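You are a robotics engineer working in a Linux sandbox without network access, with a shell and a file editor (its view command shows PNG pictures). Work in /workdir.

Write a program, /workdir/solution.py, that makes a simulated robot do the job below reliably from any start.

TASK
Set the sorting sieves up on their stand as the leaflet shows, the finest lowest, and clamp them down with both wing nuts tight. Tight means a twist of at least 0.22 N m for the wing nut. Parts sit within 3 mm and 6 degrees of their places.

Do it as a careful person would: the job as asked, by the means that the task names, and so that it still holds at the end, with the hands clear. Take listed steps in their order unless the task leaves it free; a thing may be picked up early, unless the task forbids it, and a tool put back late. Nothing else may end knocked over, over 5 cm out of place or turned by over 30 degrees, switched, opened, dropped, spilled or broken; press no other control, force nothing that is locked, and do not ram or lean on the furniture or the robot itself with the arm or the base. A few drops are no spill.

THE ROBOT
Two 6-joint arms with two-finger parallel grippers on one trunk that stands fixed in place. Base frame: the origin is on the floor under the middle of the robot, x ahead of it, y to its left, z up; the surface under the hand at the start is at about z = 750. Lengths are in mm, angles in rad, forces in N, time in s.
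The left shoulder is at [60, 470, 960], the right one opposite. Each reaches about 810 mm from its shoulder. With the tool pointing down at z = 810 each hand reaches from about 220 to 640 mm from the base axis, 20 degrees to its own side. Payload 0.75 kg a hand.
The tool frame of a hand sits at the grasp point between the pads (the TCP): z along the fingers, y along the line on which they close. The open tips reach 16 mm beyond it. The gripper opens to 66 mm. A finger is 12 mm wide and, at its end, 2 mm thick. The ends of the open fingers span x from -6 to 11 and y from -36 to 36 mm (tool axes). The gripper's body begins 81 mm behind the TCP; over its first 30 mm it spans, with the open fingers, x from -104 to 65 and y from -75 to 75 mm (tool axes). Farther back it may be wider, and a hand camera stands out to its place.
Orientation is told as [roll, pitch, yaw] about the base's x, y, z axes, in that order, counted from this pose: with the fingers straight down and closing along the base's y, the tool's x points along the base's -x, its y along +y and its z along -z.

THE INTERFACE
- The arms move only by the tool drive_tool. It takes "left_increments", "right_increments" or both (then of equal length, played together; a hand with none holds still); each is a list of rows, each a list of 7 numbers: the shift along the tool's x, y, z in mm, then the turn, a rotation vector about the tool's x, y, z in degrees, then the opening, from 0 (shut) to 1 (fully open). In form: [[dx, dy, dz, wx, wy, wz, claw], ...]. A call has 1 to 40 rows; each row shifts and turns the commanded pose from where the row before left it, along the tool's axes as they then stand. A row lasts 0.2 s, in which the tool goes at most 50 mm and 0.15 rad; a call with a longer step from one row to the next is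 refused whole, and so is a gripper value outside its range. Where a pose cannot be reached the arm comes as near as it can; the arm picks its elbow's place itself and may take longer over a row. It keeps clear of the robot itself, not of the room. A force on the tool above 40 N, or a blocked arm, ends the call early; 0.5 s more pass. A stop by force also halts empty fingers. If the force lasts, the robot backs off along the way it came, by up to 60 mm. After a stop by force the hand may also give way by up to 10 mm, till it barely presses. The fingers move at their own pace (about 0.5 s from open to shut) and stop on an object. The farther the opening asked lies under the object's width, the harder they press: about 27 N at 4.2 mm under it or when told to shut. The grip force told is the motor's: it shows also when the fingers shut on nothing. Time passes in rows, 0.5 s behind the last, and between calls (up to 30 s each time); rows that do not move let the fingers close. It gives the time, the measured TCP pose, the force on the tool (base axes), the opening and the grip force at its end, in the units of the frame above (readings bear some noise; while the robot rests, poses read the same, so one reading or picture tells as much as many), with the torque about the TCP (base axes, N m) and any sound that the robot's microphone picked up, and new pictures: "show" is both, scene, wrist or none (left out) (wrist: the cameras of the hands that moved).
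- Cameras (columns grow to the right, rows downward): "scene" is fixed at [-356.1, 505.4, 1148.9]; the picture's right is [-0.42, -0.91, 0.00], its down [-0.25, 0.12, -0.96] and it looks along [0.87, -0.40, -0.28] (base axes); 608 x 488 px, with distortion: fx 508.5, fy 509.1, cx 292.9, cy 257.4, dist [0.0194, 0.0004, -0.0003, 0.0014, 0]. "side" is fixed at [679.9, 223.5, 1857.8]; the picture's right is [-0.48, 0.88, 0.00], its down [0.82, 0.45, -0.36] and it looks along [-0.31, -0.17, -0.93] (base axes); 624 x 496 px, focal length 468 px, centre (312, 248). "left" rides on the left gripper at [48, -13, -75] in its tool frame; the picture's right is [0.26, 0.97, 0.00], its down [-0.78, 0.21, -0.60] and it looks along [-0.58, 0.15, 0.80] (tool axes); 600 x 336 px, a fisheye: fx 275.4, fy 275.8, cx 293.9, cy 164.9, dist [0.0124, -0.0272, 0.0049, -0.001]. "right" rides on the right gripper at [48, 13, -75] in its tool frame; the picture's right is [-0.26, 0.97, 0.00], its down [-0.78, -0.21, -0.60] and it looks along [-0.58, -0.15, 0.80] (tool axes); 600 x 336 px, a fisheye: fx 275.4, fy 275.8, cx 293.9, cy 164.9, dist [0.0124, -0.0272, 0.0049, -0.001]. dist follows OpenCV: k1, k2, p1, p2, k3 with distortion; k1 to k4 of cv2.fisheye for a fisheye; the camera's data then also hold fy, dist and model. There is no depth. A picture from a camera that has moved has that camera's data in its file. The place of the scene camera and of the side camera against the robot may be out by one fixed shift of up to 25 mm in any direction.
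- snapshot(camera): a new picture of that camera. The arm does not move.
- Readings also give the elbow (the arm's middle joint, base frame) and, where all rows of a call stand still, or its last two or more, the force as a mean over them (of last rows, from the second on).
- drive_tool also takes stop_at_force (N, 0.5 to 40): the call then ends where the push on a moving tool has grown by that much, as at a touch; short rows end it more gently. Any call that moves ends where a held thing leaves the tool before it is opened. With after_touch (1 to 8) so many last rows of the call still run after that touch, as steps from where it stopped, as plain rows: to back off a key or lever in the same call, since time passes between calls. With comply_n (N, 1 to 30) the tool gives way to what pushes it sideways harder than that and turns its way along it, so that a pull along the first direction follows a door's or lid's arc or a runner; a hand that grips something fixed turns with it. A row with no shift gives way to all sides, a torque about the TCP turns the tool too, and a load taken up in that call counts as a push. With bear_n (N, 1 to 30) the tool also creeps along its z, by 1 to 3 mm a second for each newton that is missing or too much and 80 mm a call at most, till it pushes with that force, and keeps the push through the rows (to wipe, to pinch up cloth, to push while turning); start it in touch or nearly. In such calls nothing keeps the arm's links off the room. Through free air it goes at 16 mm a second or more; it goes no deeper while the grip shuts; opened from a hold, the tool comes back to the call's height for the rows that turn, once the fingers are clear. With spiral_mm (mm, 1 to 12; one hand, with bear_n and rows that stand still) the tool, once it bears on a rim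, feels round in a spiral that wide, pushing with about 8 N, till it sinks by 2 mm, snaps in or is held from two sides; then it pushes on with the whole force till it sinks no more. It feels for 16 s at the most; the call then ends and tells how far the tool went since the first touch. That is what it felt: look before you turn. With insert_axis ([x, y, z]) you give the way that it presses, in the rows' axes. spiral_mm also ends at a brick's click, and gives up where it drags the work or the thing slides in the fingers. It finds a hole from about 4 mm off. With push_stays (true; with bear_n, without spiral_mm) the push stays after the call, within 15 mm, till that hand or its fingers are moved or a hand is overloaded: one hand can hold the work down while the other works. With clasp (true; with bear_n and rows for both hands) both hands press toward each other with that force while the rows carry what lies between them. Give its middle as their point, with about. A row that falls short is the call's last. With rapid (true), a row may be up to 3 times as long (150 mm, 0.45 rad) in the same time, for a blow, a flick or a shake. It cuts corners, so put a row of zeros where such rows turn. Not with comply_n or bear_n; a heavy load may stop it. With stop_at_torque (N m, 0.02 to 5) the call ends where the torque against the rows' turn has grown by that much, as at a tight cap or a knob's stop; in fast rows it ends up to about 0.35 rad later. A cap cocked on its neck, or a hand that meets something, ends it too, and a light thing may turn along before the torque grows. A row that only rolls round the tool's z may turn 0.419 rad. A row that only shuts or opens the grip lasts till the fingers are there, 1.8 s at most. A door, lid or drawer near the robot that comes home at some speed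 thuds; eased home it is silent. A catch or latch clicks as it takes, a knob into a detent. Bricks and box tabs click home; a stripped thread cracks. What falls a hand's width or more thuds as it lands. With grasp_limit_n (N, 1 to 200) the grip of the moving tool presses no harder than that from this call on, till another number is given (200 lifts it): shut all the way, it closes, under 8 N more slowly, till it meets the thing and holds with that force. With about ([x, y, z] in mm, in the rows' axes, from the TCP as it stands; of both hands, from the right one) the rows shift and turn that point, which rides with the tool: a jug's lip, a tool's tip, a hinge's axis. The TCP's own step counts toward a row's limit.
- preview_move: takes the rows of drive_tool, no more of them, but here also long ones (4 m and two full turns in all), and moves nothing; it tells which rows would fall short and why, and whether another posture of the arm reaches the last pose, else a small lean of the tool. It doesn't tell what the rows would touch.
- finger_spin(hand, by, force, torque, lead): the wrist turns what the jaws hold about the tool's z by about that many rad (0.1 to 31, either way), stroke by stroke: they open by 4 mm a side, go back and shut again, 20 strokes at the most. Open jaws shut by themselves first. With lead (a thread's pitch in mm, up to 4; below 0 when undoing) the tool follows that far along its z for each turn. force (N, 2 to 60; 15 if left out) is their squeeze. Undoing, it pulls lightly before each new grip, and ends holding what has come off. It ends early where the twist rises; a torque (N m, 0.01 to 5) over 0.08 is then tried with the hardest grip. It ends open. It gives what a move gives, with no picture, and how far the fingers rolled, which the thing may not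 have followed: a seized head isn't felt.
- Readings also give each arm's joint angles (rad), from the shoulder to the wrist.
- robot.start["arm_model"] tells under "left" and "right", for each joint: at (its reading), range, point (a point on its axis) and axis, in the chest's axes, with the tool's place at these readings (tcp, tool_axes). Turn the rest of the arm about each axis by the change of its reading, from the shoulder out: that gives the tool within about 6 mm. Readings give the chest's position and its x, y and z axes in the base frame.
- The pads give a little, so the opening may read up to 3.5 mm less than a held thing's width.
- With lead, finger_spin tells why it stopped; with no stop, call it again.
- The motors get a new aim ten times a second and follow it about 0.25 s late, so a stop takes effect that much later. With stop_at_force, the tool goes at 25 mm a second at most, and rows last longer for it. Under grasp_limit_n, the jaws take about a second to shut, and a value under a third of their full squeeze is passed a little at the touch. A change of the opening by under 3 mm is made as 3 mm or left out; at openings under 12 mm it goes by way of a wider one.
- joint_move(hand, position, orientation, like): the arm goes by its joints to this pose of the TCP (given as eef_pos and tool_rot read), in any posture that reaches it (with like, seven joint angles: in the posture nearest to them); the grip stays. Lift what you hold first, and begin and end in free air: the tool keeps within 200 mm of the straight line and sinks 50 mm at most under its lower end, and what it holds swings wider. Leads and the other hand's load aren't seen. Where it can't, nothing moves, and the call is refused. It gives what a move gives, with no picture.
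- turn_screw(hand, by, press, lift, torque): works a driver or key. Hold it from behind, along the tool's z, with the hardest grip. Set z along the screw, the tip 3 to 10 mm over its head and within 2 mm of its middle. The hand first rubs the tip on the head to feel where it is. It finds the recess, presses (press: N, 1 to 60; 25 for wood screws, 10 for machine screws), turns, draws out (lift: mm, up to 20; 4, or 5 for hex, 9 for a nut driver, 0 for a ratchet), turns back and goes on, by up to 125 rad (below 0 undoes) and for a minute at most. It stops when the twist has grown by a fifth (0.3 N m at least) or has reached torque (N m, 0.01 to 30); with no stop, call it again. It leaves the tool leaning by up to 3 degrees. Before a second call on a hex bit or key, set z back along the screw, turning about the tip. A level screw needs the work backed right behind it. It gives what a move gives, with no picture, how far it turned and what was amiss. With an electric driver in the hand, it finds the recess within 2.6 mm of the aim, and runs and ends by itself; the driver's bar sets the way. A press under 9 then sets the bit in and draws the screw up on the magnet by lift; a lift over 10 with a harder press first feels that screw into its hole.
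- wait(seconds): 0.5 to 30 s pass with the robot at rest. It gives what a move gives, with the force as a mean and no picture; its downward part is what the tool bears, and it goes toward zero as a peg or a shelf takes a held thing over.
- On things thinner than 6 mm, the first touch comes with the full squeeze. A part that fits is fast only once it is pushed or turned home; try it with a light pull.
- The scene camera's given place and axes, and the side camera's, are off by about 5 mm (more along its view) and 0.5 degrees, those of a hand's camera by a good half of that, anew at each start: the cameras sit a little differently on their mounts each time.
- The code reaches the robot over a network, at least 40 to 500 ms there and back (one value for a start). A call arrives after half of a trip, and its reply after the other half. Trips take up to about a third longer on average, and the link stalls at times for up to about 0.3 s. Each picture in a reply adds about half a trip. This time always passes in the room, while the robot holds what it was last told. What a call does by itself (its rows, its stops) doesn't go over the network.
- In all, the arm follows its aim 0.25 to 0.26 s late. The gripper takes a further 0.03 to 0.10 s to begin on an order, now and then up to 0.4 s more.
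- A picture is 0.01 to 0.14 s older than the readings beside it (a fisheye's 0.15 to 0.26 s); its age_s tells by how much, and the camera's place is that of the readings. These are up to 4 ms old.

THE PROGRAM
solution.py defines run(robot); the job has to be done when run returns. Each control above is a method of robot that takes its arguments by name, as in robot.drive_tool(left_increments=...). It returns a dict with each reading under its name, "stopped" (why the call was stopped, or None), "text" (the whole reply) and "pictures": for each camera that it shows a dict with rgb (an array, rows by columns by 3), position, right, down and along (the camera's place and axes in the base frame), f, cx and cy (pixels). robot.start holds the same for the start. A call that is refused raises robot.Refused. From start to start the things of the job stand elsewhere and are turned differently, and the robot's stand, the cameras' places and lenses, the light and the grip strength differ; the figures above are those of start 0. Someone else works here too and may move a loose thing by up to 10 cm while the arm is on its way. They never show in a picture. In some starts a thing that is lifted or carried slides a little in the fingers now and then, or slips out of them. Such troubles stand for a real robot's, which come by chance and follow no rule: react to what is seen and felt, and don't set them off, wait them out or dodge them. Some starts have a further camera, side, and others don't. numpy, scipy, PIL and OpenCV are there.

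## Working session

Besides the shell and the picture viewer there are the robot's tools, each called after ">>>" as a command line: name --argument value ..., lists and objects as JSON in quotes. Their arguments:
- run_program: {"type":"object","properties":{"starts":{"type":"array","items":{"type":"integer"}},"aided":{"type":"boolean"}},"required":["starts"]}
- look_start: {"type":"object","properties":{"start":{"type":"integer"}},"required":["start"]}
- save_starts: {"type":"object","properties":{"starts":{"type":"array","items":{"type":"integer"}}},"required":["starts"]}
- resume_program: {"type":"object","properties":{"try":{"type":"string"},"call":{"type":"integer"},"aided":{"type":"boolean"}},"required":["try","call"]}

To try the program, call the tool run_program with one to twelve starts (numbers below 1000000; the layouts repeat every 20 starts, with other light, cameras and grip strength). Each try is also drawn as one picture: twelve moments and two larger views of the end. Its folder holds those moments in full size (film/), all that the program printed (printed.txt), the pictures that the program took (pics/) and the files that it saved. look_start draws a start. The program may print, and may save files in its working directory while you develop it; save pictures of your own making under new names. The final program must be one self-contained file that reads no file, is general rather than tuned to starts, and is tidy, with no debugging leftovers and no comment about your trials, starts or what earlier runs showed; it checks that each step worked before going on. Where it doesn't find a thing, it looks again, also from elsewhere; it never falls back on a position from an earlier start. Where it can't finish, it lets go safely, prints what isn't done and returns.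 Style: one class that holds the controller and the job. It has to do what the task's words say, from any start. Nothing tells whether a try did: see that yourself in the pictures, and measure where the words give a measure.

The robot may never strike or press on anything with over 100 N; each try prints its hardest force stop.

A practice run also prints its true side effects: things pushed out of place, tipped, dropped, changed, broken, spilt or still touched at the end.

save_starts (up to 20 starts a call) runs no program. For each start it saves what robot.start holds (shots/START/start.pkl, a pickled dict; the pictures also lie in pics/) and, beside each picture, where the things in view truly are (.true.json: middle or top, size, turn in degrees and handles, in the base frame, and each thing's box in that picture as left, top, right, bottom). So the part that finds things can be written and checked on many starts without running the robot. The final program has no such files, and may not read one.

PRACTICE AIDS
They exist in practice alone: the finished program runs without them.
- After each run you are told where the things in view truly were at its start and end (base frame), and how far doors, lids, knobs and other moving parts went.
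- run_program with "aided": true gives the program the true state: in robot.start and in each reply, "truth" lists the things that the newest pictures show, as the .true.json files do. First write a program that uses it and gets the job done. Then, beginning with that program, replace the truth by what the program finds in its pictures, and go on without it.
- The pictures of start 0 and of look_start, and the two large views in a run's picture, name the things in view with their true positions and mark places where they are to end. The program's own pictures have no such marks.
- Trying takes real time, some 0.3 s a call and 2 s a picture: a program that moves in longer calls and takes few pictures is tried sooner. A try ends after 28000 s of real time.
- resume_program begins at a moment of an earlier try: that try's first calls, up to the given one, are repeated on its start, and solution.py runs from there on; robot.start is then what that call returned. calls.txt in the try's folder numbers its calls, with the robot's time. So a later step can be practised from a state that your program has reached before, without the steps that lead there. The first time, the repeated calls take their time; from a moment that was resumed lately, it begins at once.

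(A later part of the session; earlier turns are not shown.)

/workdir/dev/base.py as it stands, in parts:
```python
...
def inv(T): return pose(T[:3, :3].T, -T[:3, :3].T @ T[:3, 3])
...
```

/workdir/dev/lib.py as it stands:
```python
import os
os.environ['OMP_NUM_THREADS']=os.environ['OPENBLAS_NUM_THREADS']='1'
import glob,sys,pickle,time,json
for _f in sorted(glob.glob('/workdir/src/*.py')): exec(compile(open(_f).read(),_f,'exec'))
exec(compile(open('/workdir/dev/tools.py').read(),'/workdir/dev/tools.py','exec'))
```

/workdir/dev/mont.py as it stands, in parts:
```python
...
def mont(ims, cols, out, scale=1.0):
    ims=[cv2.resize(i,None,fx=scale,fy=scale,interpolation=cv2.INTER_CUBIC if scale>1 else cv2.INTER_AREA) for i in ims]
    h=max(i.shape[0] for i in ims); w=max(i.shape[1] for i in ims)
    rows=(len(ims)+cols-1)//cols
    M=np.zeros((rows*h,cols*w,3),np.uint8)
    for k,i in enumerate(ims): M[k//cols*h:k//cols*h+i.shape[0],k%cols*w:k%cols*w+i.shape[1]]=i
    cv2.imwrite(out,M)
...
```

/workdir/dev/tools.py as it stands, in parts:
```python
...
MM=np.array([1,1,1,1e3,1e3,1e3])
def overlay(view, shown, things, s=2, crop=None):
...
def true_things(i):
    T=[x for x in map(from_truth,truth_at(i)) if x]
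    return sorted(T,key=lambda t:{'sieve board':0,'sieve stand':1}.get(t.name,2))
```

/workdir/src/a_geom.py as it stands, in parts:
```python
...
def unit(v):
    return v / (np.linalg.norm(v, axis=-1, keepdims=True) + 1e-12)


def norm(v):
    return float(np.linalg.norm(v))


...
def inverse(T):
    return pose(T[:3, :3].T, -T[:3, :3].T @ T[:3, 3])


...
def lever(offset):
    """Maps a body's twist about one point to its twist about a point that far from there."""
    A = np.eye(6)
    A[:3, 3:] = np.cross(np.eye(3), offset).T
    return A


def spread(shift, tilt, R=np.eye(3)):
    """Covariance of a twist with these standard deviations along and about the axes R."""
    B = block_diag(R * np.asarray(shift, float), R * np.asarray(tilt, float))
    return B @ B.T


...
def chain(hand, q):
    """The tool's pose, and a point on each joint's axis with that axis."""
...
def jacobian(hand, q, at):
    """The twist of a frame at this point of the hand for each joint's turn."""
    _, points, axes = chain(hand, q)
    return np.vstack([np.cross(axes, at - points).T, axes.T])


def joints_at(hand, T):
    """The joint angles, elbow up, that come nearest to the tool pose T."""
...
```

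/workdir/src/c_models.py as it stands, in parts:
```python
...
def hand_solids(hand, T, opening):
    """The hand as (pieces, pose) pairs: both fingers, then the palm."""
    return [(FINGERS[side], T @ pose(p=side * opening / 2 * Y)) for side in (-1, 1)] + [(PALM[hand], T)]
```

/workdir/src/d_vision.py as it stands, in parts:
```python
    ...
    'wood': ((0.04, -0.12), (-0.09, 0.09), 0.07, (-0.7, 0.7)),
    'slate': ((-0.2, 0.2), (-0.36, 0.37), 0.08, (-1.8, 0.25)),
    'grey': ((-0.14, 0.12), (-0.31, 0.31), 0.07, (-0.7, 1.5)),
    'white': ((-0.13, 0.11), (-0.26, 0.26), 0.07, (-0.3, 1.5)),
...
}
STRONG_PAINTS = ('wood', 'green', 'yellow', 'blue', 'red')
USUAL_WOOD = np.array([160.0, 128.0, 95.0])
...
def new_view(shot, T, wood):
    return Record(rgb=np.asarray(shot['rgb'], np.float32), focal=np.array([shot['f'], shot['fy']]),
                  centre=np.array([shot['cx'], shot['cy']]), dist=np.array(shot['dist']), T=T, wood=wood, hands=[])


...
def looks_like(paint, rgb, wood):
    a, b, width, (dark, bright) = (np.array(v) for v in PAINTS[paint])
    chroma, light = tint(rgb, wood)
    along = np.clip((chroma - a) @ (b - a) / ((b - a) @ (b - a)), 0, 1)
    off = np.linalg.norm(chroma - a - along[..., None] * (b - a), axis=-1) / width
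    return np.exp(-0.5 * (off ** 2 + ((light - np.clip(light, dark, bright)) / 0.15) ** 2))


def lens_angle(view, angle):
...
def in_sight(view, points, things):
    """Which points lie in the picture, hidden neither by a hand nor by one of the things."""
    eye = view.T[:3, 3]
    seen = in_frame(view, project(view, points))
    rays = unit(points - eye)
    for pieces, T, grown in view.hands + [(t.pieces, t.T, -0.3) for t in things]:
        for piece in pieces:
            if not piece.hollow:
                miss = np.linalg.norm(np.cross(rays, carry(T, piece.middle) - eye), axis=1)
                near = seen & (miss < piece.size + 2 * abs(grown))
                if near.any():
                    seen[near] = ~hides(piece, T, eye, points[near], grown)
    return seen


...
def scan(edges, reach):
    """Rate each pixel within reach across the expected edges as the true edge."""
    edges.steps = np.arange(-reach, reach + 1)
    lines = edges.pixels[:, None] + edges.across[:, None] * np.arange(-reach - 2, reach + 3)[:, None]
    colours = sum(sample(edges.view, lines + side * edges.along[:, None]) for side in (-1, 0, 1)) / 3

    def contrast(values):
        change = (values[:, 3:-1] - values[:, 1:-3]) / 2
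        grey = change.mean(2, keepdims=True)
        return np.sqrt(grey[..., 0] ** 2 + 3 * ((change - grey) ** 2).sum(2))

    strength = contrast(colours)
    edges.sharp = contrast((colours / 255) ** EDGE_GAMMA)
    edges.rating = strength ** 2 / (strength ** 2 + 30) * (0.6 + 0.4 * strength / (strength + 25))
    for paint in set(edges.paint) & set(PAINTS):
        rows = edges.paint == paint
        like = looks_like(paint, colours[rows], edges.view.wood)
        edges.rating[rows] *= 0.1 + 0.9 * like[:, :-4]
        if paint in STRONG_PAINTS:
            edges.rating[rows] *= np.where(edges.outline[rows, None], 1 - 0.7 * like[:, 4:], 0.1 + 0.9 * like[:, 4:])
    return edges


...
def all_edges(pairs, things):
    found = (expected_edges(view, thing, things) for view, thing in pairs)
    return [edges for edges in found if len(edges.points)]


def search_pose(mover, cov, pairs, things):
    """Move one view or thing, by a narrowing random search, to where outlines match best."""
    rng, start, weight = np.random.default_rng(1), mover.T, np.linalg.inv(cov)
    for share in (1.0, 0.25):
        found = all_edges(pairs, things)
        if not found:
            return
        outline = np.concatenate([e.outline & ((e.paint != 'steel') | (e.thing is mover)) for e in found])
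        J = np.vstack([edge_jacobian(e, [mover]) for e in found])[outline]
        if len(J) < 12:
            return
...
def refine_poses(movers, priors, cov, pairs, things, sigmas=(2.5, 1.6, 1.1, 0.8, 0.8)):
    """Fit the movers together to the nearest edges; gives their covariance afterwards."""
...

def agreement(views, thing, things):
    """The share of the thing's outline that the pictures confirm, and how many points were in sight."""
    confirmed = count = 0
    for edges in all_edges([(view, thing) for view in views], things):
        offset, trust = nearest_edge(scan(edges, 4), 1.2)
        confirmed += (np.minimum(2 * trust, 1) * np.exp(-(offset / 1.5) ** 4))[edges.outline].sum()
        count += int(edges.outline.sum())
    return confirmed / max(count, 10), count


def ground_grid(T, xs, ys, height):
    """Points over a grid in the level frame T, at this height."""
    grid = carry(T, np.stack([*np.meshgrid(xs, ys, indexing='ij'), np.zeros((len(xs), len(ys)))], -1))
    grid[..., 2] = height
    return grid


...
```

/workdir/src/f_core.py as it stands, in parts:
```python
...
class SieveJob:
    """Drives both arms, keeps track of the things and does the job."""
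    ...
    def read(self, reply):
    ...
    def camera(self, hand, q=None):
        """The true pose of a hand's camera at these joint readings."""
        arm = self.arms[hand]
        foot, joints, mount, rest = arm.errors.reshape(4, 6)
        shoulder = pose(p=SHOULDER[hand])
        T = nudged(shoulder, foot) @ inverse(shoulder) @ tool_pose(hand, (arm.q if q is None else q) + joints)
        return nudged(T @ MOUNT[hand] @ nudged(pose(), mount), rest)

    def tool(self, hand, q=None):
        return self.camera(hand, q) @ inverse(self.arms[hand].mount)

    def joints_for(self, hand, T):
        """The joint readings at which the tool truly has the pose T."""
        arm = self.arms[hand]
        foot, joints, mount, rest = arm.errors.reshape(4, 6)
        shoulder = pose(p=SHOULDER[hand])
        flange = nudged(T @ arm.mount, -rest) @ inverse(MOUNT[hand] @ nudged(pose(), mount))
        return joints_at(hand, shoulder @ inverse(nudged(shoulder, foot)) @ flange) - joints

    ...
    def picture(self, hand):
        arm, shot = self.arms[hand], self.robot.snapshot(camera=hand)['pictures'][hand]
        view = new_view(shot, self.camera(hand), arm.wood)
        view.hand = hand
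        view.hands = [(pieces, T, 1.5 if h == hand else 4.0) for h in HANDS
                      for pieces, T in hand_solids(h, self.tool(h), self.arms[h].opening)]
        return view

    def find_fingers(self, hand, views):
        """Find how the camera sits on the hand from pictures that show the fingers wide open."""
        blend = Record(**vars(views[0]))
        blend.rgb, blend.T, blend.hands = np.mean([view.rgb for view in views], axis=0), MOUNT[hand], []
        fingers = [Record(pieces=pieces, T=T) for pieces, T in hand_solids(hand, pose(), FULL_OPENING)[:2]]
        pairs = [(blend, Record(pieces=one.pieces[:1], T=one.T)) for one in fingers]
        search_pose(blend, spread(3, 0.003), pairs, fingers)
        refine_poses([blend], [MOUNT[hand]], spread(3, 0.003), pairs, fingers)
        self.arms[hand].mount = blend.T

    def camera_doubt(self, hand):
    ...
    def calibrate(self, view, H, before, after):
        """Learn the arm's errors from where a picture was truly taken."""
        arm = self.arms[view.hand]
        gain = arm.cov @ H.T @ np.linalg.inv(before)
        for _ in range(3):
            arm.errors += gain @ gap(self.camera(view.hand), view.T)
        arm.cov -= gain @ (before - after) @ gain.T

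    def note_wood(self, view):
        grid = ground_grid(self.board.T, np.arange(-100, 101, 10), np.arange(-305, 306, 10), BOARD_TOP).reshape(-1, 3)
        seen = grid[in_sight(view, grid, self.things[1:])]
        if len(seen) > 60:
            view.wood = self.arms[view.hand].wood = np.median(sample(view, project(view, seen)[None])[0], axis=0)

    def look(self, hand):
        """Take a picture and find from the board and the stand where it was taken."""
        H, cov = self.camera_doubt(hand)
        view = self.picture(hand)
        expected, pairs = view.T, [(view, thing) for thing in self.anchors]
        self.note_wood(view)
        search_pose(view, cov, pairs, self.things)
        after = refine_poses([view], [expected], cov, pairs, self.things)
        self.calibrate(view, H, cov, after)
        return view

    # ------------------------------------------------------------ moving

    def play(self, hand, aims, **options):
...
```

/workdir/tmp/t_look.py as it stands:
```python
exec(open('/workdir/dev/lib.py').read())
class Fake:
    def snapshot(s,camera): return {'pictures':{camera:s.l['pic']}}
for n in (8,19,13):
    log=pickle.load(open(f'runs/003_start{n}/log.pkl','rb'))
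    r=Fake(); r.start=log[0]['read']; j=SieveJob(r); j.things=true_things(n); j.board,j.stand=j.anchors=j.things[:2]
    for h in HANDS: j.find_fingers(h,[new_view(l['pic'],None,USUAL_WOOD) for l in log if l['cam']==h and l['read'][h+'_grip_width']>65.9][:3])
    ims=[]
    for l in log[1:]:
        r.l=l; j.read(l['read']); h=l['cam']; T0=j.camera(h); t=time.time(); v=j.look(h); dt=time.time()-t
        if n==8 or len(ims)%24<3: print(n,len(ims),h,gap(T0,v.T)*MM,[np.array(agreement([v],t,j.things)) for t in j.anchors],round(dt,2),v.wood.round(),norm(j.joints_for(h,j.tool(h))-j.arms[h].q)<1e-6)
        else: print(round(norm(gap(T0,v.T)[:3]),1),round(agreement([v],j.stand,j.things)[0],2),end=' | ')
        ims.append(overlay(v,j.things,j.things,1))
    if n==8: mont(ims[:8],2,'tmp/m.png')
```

View /workdir/tmp/m.png

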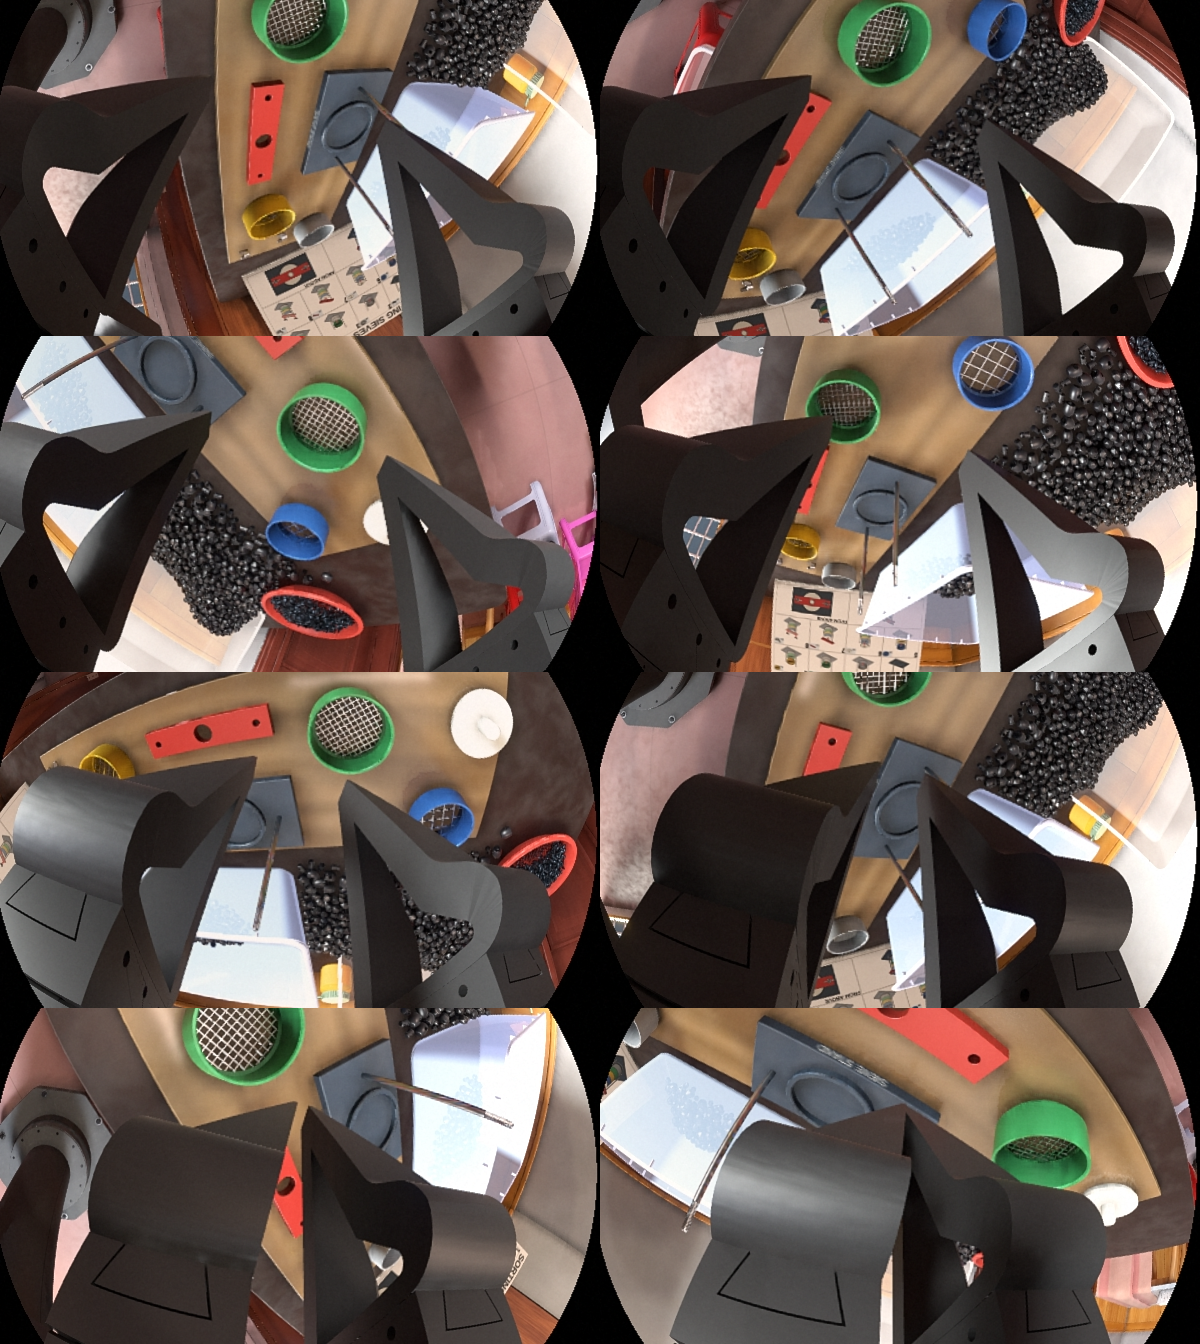

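```bash
cd /workdir && python3 - <<'EOF'
p='/workdir/src/f_core.py'; s=open(p).read()
s=s.replace('''        view.hands = [(pieces, T, 1.5 if h == hand else 4.0) for h in HANDS
                      for pieces, T in hand_solids(h, self.tool(h), self.arms[h].opening)]
''','''        view.hands = ([(*finger, 1.5) for finger in self.solids(hand)[:2]]
                      + [(*part, 4.0) for part in self.solids(OTHER[hand])])
''')
s=s.replace('''    def joints_for(''','''    def solids(self, hand):
        return hand_solids(hand, self.tool(hand), self.arms[hand].opening)

    def joints_for(''')
open(p,'w').write(s)
p='/workdir/tmp/t_look.py'; s=open(p).read()
s=s.replace("n==8 or len(ims)%24<3","len(ims)%24<2")
open(p,'w').write(s)
EOF
python3 tmp/t_look.py
```

```text
8 0 left [  0.92   3.81  -6.25 -20.3   41.59  63.01] [array([  0.83, 128.  ]), array([  0.72, 345.  ])] 0.08 [154. 119.  84.] True
8 1 left [ 2.17  1.07  1.82 -1.01 -4.58  2.  ] [array([ 0.83, 63.  ]), array([  0.82, 371.  ])] 0.07 [138. 107.  76.] True
4.1 0.76 | 1.0 0.81 | 0.6 0.85 | 0.5 0.84 | 0.8 0.79 | 1.4 0.49 | 0.6 0.81 | 1.4 0.71 | 1.2 0.84 | 0.6 0.76 | 0.4 0.83 | 0.5 0.79 | 0.6 0.39 | 0.4 0.79 | 0.6 0.87 | 0.3 0.74 | 0.7 0.75 | 0.6 0.79 | 0.7 0.78 | 1.4 0.73 | 0.5 0.81 | 0.5 0.76 | 8 24 right [ -2.01  -0.91  -5.24 -19.88 -18.75   8.11] [array([ 0.67, 83.  ]), array([  0.85, 356.  ])] 0.08 [201. 165. 123.] True
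8 25 right [ 2.11  3.91  3.18  2.23 -1.92  3.39] [array([ 0.88, 81.  ]), array([  0.82, 191.  ])] 0.06 [187. 151. 109.] True
1.1 0.77 | 0.6 0.8 | 3.3 0.91 | 0.4 0.89 | 0.5 0.88 | 0.3 0.91 | 1.2 0.72 | 0.7 0.81 | 0.9 0.84 | 0.3 0.86 | 0.7 0.86 | 0.4 0.89 | 0.2 0.86 | 0.1 0.77 | 0.4 0.96 | 0.4 0.79 | 0.7 0.87 | 1.2 0.87 | 0.4 0.87 | 0.4 0.85 | 0.4 0.82 | 0.6 0.86 | 19 0 left [  2.21  -1.37   0.07  42.84 -67.25 -67.73] [array([  0.97, 106.  ]), array([  0.76, 290.  ])] 0.07 [109.  92.  70.] True
19 1 left [-0.64 -0.75  1.31 -4.43 -5.72  2.84] [array([ 0.95, 54.  ]), array([  0.78, 294.  ])] 0.06 [117. 100.  75.] True
5.3 0.83 | 0.5 0.74 | 0.4 0.75 | 0.3 0.54 | 0.6 0.85 | 0.4 0.77 | 0.2 0.78 | 0.3 0.79 | 0.2 0.71 | 0.2 0.79 | 0.3 0.68 | 0.9 0.83 | 0.6 0.0 | 0.7 0.83 | 0.8 0.79 | 0.5 0.81 | 0.4 0.76 | 0.6 0.88 | 0.3 0.85 | 0.1 0.87 | 0.2 0.82 | 0.4 0.8 | 19 24 right [ -2.55  -3.95  -6.45  -7.29 -33.61 -14.42] [array([ 0.61, 79.  ]), array([  0.83, 371.  ])] 0.08 [143. 119.  92.] True
19 25 right [-1.42  3.92  0.4  -4.11  0.78 -0.8 ] [array([ 0.78, 87.  ]), array([  0.85, 291.  ])] 0.06 [144. 118.  88.] True
7.4 0.99 | 2.4 0.76 | 1.4 0.87 | 1.1 0.88 | 0.4 0.77 | 0.3 0.82 | 0.7 0.87 | 0.3 0.82 | 0.6 0.83 | 0.6 0.83 | 0.9 0.74 | 0.5 0.88 | 0.2 0.89 | 0.1 0.81 | 0.4 0.87 | 0.2 0.8 | 0.3 0.74 | 0.3 0.87 | 0.8 0.69 | 0.6 0.79 | 0.6 0.85 | 0.5 0.86 | 13 0 left [ 1.04 12.92 -3.51  4.66 16.16 15.14] [array([ 0.77, 72.  ]), array([  0.56, 107.  ])] 0.05 [160. 137. 114.] True
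13 1 left [  4.35   6.68   2.17 -16.48 -14.63  -5.48] [array([  0.46, 116.  ]), array([  0.7, 331. ])] 0.06 [173. 143. 113.] True
3.0 0.8 | 1.7 0.75 | 2.9 0.75 | 1.6 0.55 | 3.8 0.83 | 2.2 0.08 | 1.2 0.78 | 2.8 0.81 | 1.2 0.84 | 1.0 0.81 | 1.3 0.84 | 2.1 0.25 | 2.0 0.96 | 0.8 0.56 | 3.1 0.8 | 1.6 0.74 | 1.6 0.78 | 1.8 0.71 | 1.2 0.57 | 1.1 0.81 | 1.1 0.89 | 0.5 0.6 | 13 24 right [ -3.37  -0.54  -3.32 -20.22 -45.2   58.68] [array([  0.8, 104. ]), array([  0.65, 228.  ])] 0.06 [128. 126. 104.] True
13 25 right [  9.    -0.58  -2.36 -31.26  -5.   -12.42] [array([ 0.86, 74.  ]), array([  0.72, 273.  ])] 0.06 [134. 133. 114.] True
0.9 0.76 | 0.6 0.77 | 0.8 0.85 | 0.2 0.78 | 0.4 0.74 | 0.9 0.84 | 0.9 0.83 | 0.3 0.73 | 0.6 0.84 | 0.2 0.84 | 0.2 0.75 | 0.4 0.79 | 0.6 0.8 | 0.5 0.91 | 0.5 0.85 | 0.6 0.86 | 0.5 0.81 | 0.5 0.91 | 0.2 0.82 | 0.2 0.74 | 0.2 0.44 | 0.2 0.57 | 
```

View /workdir/tmp/m.png

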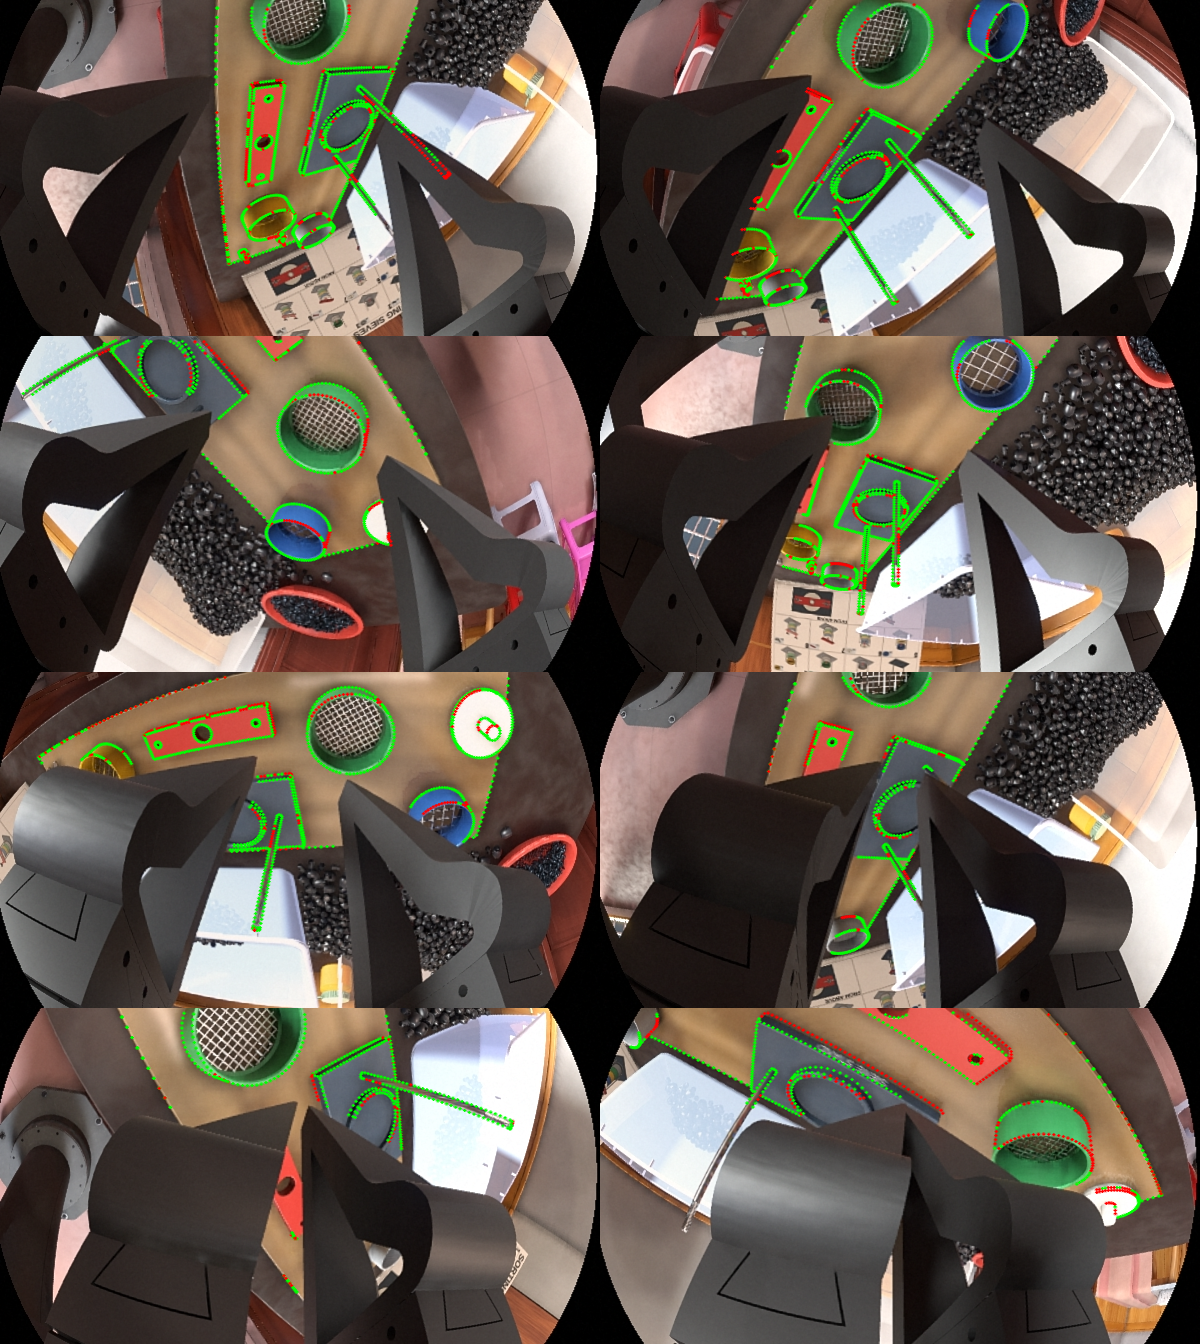

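```bash
cd /workdir && python3 - <<'EOF'
p='/workdir/src/f_core.py'; s=open(p).read()
s=s.replace('''        view.hands = ([(*finger, 1.5) for finger in self.solids(hand)[:2]]
                      + [(*part, 4.0) for part in self.solids(OTHER[hand])])
''','''        for parts, grown in ((self.solids(hand)[:2], 1.5), (self.solids(OTHER[hand]), 3.0)):
            view.hands += [(pieces, inverse(view.T) @ T, grown) for pieces, T in parts]
''')
open(p,'w').write(s)
p='/workdir/src/d_vision.py'; s=open(p).read()
s=s.replace('''    for pieces, T, grown in view.hands + [(t.pieces, t.T, -0.3) for t in things]:''','''    hands = [(pieces, view.T @ T, grown) for pieces, T, grown in view.hands]
    for pieces, T, grown in hands + [(t.pieces, t.T, -0.3) for t in things]:''')
open(p,'w').write(s)
EOF
cat > tmp/t_err.py <<'EOF'
exec(open('/workdir/dev/lib.py').read())
class Fake:
    def snapshot(s,camera): return {'pictures':{camera:s.l['pic']}}
ARM_ERRORS[18:]*=3
for n in (8,19,13):
    log=pickle.load(open(f'runs/003_start{n}/log.pkl','rb'))
    r=Fake(); r.start=log[0]['read']; j=SieveJob(r); j.things=true_things(n); j.board,j.stand=j.anchors=j.things[:2]
    for h in HANDS: j.find_fingers(h,[new_view(l['pic'],None,USUAL_WOOD) for l in log if l['cam']==h and l['read'][h+'_grip_width']>65.9][:3])
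    D={h:[] for h in HANDS}
    for l in log[1:]:
        r.l=l; j.read(l['read']); h=l['cam']; v=j.look(h); T0=v.T
        c=refine_poses([v],[T0],spread(4,.015),[(v,t) for t in j.anchors],j.things)
        q=j.arms[h].q; D[h].append((q,v.T,c,q-joints_at(h,l['cmd'][h]),agreement([v],j.stand,j.things)[0],l['read'][h+'_grip_width']))
    for h in HANDS:
        print(n,h,'agree',np.array([d[4] for d in D[h]]))
        for name in ('plain','flex','gain','lash','links'):
            def feat(q,T,e):
                J=jacobian(h,q,T[:3,3])
                if name=='flex': return J*J[2]/500*0.02
                if name=='gain': return J*q*0.01
                if name=='lash': return J*np.sign(e-np.median([d[3] for d in D[h]],0))*0.005
                if name=='links':
                    _,P,A=chain(h,q); return np.c_[np.r_[unit(P[2]-P[1]),0,0,0],np.r_[unit(P[3]-P[2]),0,0,0],np.r_[A[1],0,0,0]]*5
                return np.zeros((6,1))
            a=j.arms[h]; a.errors[18:]=0; A=[];b=[];raw=[]
            for q,T,c,e,_,_ in D[h]:
                C=j.camera(h,q); H=np.hstack([lever(C[:3,3]-SHOULDER[h]),jacobian(h,q+a.errors[6:12],C[:3,3]),block_diag(C[:3,:3],C[:3,:3])])*ARM_ERRORS[:18]
                H=np.c_[H,feat(q,T,e)]; W=np.linalg.cholesky(np.linalg.inv(c+spread(.1,.0005))).T; A.append(W@H); b.append(W@gap(C,T)); raw.append((H,gap(C,T)))
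            A=np.vstack(A); b=np.concatenate(b); x=np.linalg.solve(A.T@A+np.eye(A.shape[1]),A.T@b)
            res=np.array([g-H@x for H,g in raw])*MM
            print('   ',name,round(np.std(b-A@x),2),1.48*np.median(abs(res),0),x[18:])
EOF
python3 tmp/t_err.py
```

```text
8 left agree [0.78 0.82 0.78 0.81 0.85 0.83 0.61 0.52 0.83 0.77 0.85 0.8  0.53 0.79 0.47 0.68 0.85 0.77 0.82 0.8  0.78 0.79 0.82 0.77]
    plain 2.96 [1.26 1.45 1.34 3.66 4.87 2.52] [0.]
    flex 2.87 [1.1  1.44 1.28 3.48 3.78 3.  ] [ 0.   -0.11 -0.67 -0.44  0.36 -1.97]
    gain 2.8 [0.92 1.46 1.31 2.53 3.78 2.25] [ 0.51  0.43 -0.23 -0.48 -0.49 -0.21]
    lash 2.89 [1.22 1.26 1.25 3.06 5.11 2.12] [-0.05 -0.06  0.03 -0.01 -0.08  0.2 ]
    links 2.88 [0.89 0.9  1.34 3.05 4.78 2.77] [0.03 0.16 0.73]
8 right agree [0.86 0.79 0.78 0.79 0.9  0.89 0.89 0.91 0.73 0.82 0.82 0.85 0.85 0.88 0.89 0.69 0.96 0.76 0.88 0.86 0.87 0.84 0.83 0.85]
    plain 0.97 [0.64 1.28 0.98 2.8  3.58 2.61] [0.]
    flex 0.95 [0.57 1.22 1.05 3.02 3.38 2.26] [ 0.    0.01 -0.18 -0.01  0.08 -0.63]
    gain 0.96 [0.65 1.25 1.05 2.73 3.45 2.39] [ 0.02  0.16  0.04 -0.01  0.03 -0.03]
    lash 0.95 [0.62 1.3  0.98 2.81 3.73 2.58] [ 0.02 -0.03  0.   -0.01 -0.02  0.03]
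    links 0.94 [0.7  1.26 1.01 2.71 3.61 2.63] [-0.06 -0.04 -0.23]
19 left agree [0.77 0.78 0.85 0.75 0.75 0.65 0.84 0.77 0.78 0.8  0.7  0.8  0.78 0.84 0.1  0.85 0.8  0.81 0.77 0.88 0.85 0.87 0.82 0.83]
    plain 1.05 [0.57 0.83 0.78 1.5  1.94 2.38] [0.]
    flex 1.01 [0.61 0.83 0.81 1.29 2.58 2.34] [ 0.   -0.12 -0.09 -0.12 -0.19 -0.45]
    gain 0.99 [0.75 0.83 0.8  1.43 2.39 2.34] [ 0.14  0.35  0.15  0.01  0.15 -0.09]
    lash 0.99 [0.65 0.83 0.83 1.58 1.54 2.54] [-0.01 -0.06 -0.03 -0.1  -0.08 -0.02]
    links 1.03 [0.63 0.74 0.72 1.45 2.   2.49] [0.13 0.06 0.14]
19 right agree [0.85 0.87 0.99 0.77 0.9  0.87 0.77 0.82 0.87 0.83 0.85 0.82 0.74 0.88 0.89 0.82 0.86 0.79 0.71 0.87 0.69 0.81 0.86 0.87]
    plain 1.04 [1.   1.01 1.23 2.13 3.45 1.68] [0.]
    flex 1.02 [1.07 1.03 1.2  2.18 3.47 1.73] [ 0.   -0.1   0.29  0.05 -0.03 -0.56]
    gain 1.0 [1.09 0.89 1.24 2.18 3.34 1.56] [ 0.    0.23  0.21 -0.11  0.14 -0.01]
    lash 1.0 [1.07 0.92 1.13 2.12 3.18 1.61] [ 0.02  0.02 -0.04 -0.04 -0.06  0.02]
    links 1.03 [1.07 0.84 1.2  2.04 3.88 1.66] [ 0.01  0.14 -0.02]
13 left agree [0.83 0.85 0.82 0.86 0.7  0.83 0.85 0.66 0.78 0.84 0.84 0.81 0.85 0.55 0.97 0.71 0.8  0.84 0.8  0.76 0.76 0.82 0.9  0.77]
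    plain 1.41 [1.3  0.82 1.02 1.9  4.48 2.06] [0.]
    flex 1.37 [1.27 0.76 0.95 2.6  4.53 1.99] [ 0.   -0.07  0.2   0.68 -0.11 -1.03]
    gain 1.37 [1.19 0.71 1.1  2.14 4.49 1.53] [ 0.14  0.28  0.14 -0.02 -0.12 -0.07]
    lash 1.36 [1.27 0.91 0.99 2.39 4.34 1.64] [-0.02 -0.04  0.02  0.    0.11  0.12]
    links 1.4 [1.29 0.87 1.06 1.99 4.59 2.2 ] [0.13 0.1  0.02]
13 right agree [0.76 0.72 0.78 0.78 0.84 0.79 0.77 0.84 0.84 0.72 0.84 0.84 0.75 0.79 0.8  0.91 0.86 0.86 0.81 0.91 0.81 0.76 0.52 0.83]
    plain 0.9 [0.47 0.39 0.64 1.53 1.79 1.4 ] [0.]
    flex 0.88 [0.43 0.32 0.61 1.36 2.01 1.23] [ 0.    0.01  0.06 -0.02  0.01 -0.81]
    gain 0.86 [0.41 0.41 0.56 1.55 1.7  1.31] [ 0.07  0.33  0.21 -0.05  0.07 -0.05]
    lash 0.87 [0.49 0.42 0.49 1.39 1.36 1.53] [-0.01 -0.06 -0.02 -0.02 -0.02 -0.  ]
    links 0.88 [0.5  0.45 0.44 1.39 1.54 1.58] [ 0.01  0.19 -0.  ]
```

```bash
cd /workdir && cat > tmp/t_dbg.py <<'EOF'
exec(open('/workdir/dev/lib.py').read())
class Fake:
    def snapshot(s,camera): return {'pictures':{camera:s.l['pic']}}
ims=[]
for n,sel in ((8,(7,14)),(13,(0,1))):
    log=pickle.load(open(f'runs/003_start{n}/log.pkl','rb'))
    r=Fake(); r.start=log[0]['read']; j=SieveJob(r); j.things=true_things(n); j.board,j.stand=j.anchors=j.things[:2]
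    for h in HANDS: j.find_fingers(h,[new_view(l['pic'],None,USUAL_WOOD) for l in log if l['cam']==h and l['read'][h+'_grip_width']>65.9][:3])
    for k in [k for k in (2,3,4,8,9,10,11,16,17,18,19,20) if k not in sel]+list(sel):
        l=log[1+k]; r.l=l; j.read(l['read']); h=l['cam']
        if k in sel:
            v=j.picture(h); j.note_wood(v); print(k,[agreement([v],t,j.things) for t in j.anchors]); ims.append(overlay(v,j.things,j.things,1.4))
        else: v=j.look(h)
mont(ims,2,'tmp/m.png')
EOF
python3 tmp/t_dbg.py
```

```text
7 [(np.float64(0.7441900585246259), 59), (np.float64(0.5077611837858369), 158)]
14 [(np.float64(0.9786979012980058), 29), (np.float64(0.4959757381671932), 16)]
0 [(np.float64(0.8319102260989224), 75), (np.float64(0.6148498543965841), 126)]
1 [(np.float64(0.9229534220236633), 109), (np.float64(0.8341043539018911), 306)]
```

View /workdir/tmp/m.png

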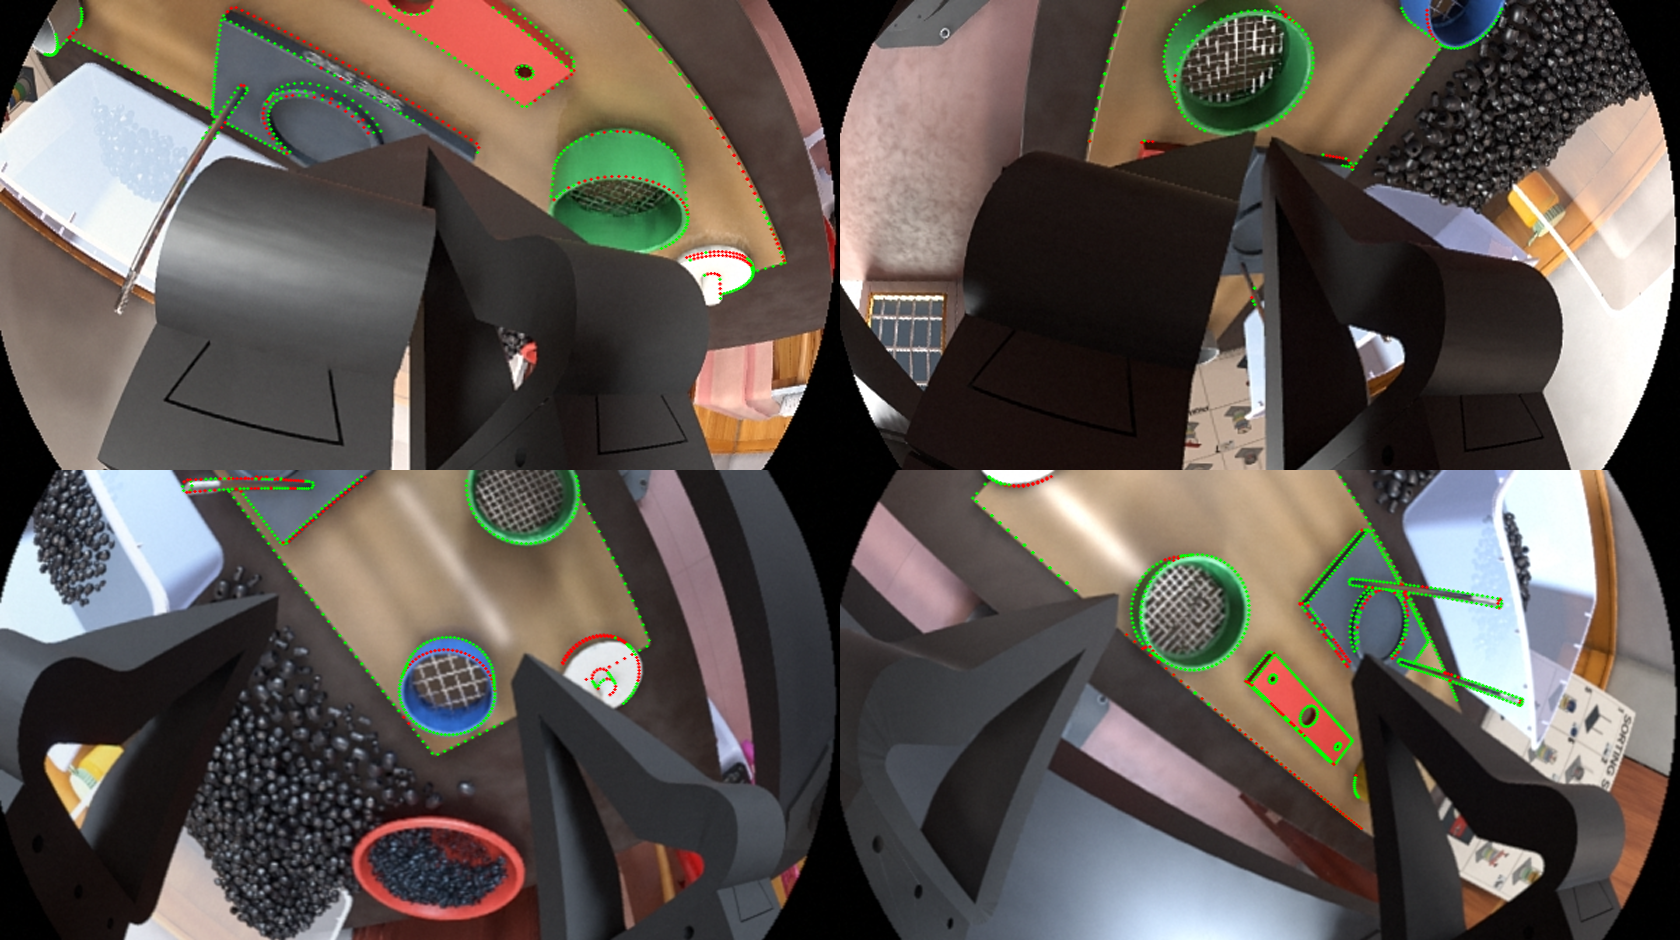

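```bash
cd /workdir && python3 - <<'EOF'
p='/workdir/src/d_vision.py'; s=open(p).read()
s=s.replace('''        like = looks_like(paint, colours[rows], edges.view.wood)
        edges.rating[rows] *= 0.1 + 0.9 * like[:, :-4]
        if paint in STRONG_PAINTS:
''','''        like = looks_like(paint, colours[rows], edges.view.wood)
        edges.rating[rows] *= 0.1 + 0.9 * like[:, :-4]
        if paint in STRONG_PAINTS:
''')
s=s.replace("""    'slate': ((-0.2, 0.2), (-0.36, 0.37), 0.08, (-1.8, 0.25)),
""","""    'slate': ((-0.2, 0.2), (-0.36, 0.37), 0.08, (-4.0, 0.25)),
""")
s=s.replace('''    off = np.linalg.norm(chroma - a - along[..., None] * (b - a), axis=-1) / width
''','''    off = np.linalg.norm(chroma - a - along[..., None] * (b - a), axis=-1) / width
    if paint == 'slate':
        off *= np.clip(2.0 + 2.5 * light, 0, 1)
''')
s=s.replace("STRONG_PAINTS = ('wood', ","STRONG_PAINTS = ('wood', 'slate', ")
s=s.replace("def search_pose(mover, cov, pairs, things):","def search_pose(mover, cov, pairs, things, seed):").replace("default_rng(1)","default_rng(seed)")
s=s.replace('''def agreement(views, thing, things):
    """The share of the thing's outline that the pictures confirm, and how many points were in sight."""
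    confirmed = count = 0
    for edges in all_edges([(view, thing) for view in views], things):
''','''def agreement(pairs, things):
    """The share of the outlines that the pictures confirm, and how many points of them were in sight."""
    confirmed = count = 0
    for edges in all_edges(pairs, things):
''')
s=s.replace('''def ground_grid(''','''def fit_pose(mover, cov, pairs, things, searches=1):
    """Fit one view or thing, from where it is and after wider searches, and keep the best fit."""
    prior, fits = mover.T, []
    for seed in range(searches + 1):
        mover.T = prior
        if seed:
            search_pose(mover, cov, pairs, things, seed)
        after = refine_poses([mover], [prior], cov, pairs, things)
        (share, count), away = agreement(pairs, things), gap(prior, mover.T)
        fits.append(Record(T=mover.T, cov=after, share=share, count=count,
                           merit=share - 0.7 * away @ np.linalg.solve(cov, away) / max(count, 30)))
    best = max(fits, key=lambda fit: fit.merit)
    mover.T = best.T
    return best


def ground_grid(''')
open(p,'w').write(s)
p='/workdir/src/f_core.py'; s=open(p).read()
s=s.replace('''        search_pose(blend, spread(3, 0.003), pairs, fingers)
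        refine_poses([blend], [MOUNT[hand]], spread(3, 0.003), pairs, fingers)
        self.arms[hand].mount = blend.T
''','''        self.arms[hand].mount = fit_pose(blend, spread(3, 0.003), pairs, fingers, 4).T
''')
s=s.replace('''        expected, pairs = view.T, [(view, thing) for thing in self.anchors]
        self.note_wood(view)
        search_pose(view, cov, pairs, self.things)
        after = refine_poses([view], [expected], cov, pairs, self.things)
        self.calibrate(view, H, cov, after)
        return view
''','''        self.note_wood(view)
        searches = 4 if np.trace(cov[3:, 3:]) > 0.015 ** 2 else 1
        view.fit = fit_pose(view, cov, [(view, thing) for thing in self.anchors], self.things, searches)
        if view.fit.share > 0.55 and view.fit.count > 25 * searches:
            self.calibrate(view, H, cov, view.fit.cov)
        view.T = self.camera(hand)
        return view
''')
s=s.replace("(self.solids(hand)[:2], 1.5)","(self.solids(hand)[:2], 0.8)")
open(p,'w').write(s)
p='/workdir/tmp/t_look.py'; s=open(p).read()
s=s.replace("[np.array(agreement([v],t,j.things)) for t in j.anchors]","round(v.fit.share,2)").replace("agreement([v],j.stand,j.things)[0]","v.fit.share")
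open(p,'w').write(s)
EOF
python3 tmp/t_look.py
```

```text
8 0 left [  0.81   4.2   -6.86 -21.5   40.87  62.7 ] 0.77 0.39 [154. 119.  84.] True
8 1 left [ 2.16  0.97  2.01 -0.67 -5.11  2.  ] 0.78 0.11 [139. 107.  76.] True
3.8 0.71 | 1.3 0.86 | 0.4 0.88 | 0.5 0.84 | 1.1 0.72 | 1.3 0.59 | 0.5 0.77 | 1.5 0.68 | 1.4 0.91 | 0.6 0.83 | 0.6 0.8 | 0.6 0.83 | 0.6 0.89 | 0.5 0.9 | 0.8 0.91 | 0.4 0.81 | 0.5 0.79 | 0.6 0.75 | 0.8 0.8 | 1.4 0.76 | 0.7 0.84 | 0.5 0.97 | 8 24 right [ -2.5   -1.06  -5.57 -19.7  -20.34   8.29] 0.78 0.36 [201. 165. 123.] True
8 25 right [ 2.14  4.84  2.96  0.68 -2.54  3.32] 0.82 0.11 [187. 151. 109.] True
1.2 0.76 | 0.6 0.76 | 3.3 0.95 | 0.3 0.89 | 0.6 0.79 | 0.5 0.93 | 1.3 0.69 | 0.8 0.74 | 0.9 0.88 | 0.4 0.87 | 0.8 0.89 | 0.5 0.87 | 0.3 0.78 | 0.1 0.86 | 0.5 0.93 | 0.4 0.77 | 0.8 0.83 | 1.2 0.87 | 0.5 0.92 | 0.4 0.76 | 0.4 0.83 | 0.7 0.81 | 19 0 left [  1.68  -0.96  -0.46  42.   -69.15 -67.88] 0.83 0.34 [109.  92.  70.] True
19 1 left [-0.2  -1.01  1.58 -4.13 -4.73  3.96] 0.76 0.1 [118. 100.  75.] True
5.7 0.77 | 0.6 0.68 | 0.4 0.73 | 0.5 0.61 | 0.7 0.88 | 0.3 0.69 | 0.2 0.75 | 0.3 0.75 | 0.2 0.67 | 0.2 0.77 | 0.3 0.68 | 1.1 0.77 | 0.7 0.88 | 0.6 0.83 | 0.8 0.78 | 0.5 0.86 | 0.5 0.78 | 0.8 0.9 | 0.3 0.78 | 0.3 0.88 | 0.3 0.87 | 0.4 0.73 | 19 24 right [ -3.15  -3.85  -6.56  -7.53 -35.19 -15.16] 0.77 0.36 [144. 119.  93.] True
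19 25 right [-1.69  3.77  0.08 -3.88  0.08  0.38] 0.8 0.1 [145. 117.  88.] True
7.6 0.93 | 2.9 0.73 | 1.9 0.89 | 1.1 0.84 | 0.5 0.85 | 0.2 0.78 | 0.6 0.88 | 0.3 0.84 | 0.7 0.85 | 0.7 0.81 | 0.9 0.7 | 0.6 0.85 | 0.2 0.89 | 0.1 0.78 | 0.5 0.87 | 0.3 0.75 | 0.4 0.78 | 0.4 0.88 | 0.9 0.68 | 0.8 0.73 | 0.7 0.85 | 0.5 0.86 | 13 0 left [-1.03  6.14 -4.43 16.56  8.93 19.09] 0.85 0.26 [160. 137. 114.] True
13 1 left [ 6.68 -5.99  0.62  4.1  -3.18 15.37] 0.87 0.31 [174. 144. 113.] True
2.8 0.87 | 0.4 0.89 | 1.4 0.81 | 0.3 0.87 | 1.6 0.77 | 0.7 0.85 | 1.1 0.84 | 0.8 0.88 | 0.8 0.76 | 0.6 0.74 | 0.6 0.87 | 0.8 0.88 | 0.9 0.91 | 0.5 0.77 | 1.1 0.8 | 0.9 0.88 | 1.6 0.77 | 1.1 0.81 | 0.7 0.74 | 0.6 0.87 | 0.5 0.96 | 0.7 0.88 | 13 24 right [ -3.97  -1.35  -4.39 -18.54 -48.35  59.33] 0.78 0.32 [128. 126. 104.] True
13 25 right [ 10.18   0.33  -1.74 -32.87  -7.75 -15.73] 0.73 0.3 [133. 134. 113.] True
1.1 0.79 | 0.6 0.78 | 1.1 0.87 | 0.2 0.81 | 0.3 0.71 | 1.0 0.84 | 1.0 0.81 | 0.4 0.74 | 0.6 0.85 | 0.3 0.85 | 0.2 0.79 | 0.4 0.8 | 0.6 0.76 | 0.7 0.91 | 0.8 0.78 | 0.8 0.87 | 0.4 0.79 | 0.6 0.91 | 0.2 0.8 | 0.2 0.75 | 0.2 0.72 | 0.3 0.74 | 
```

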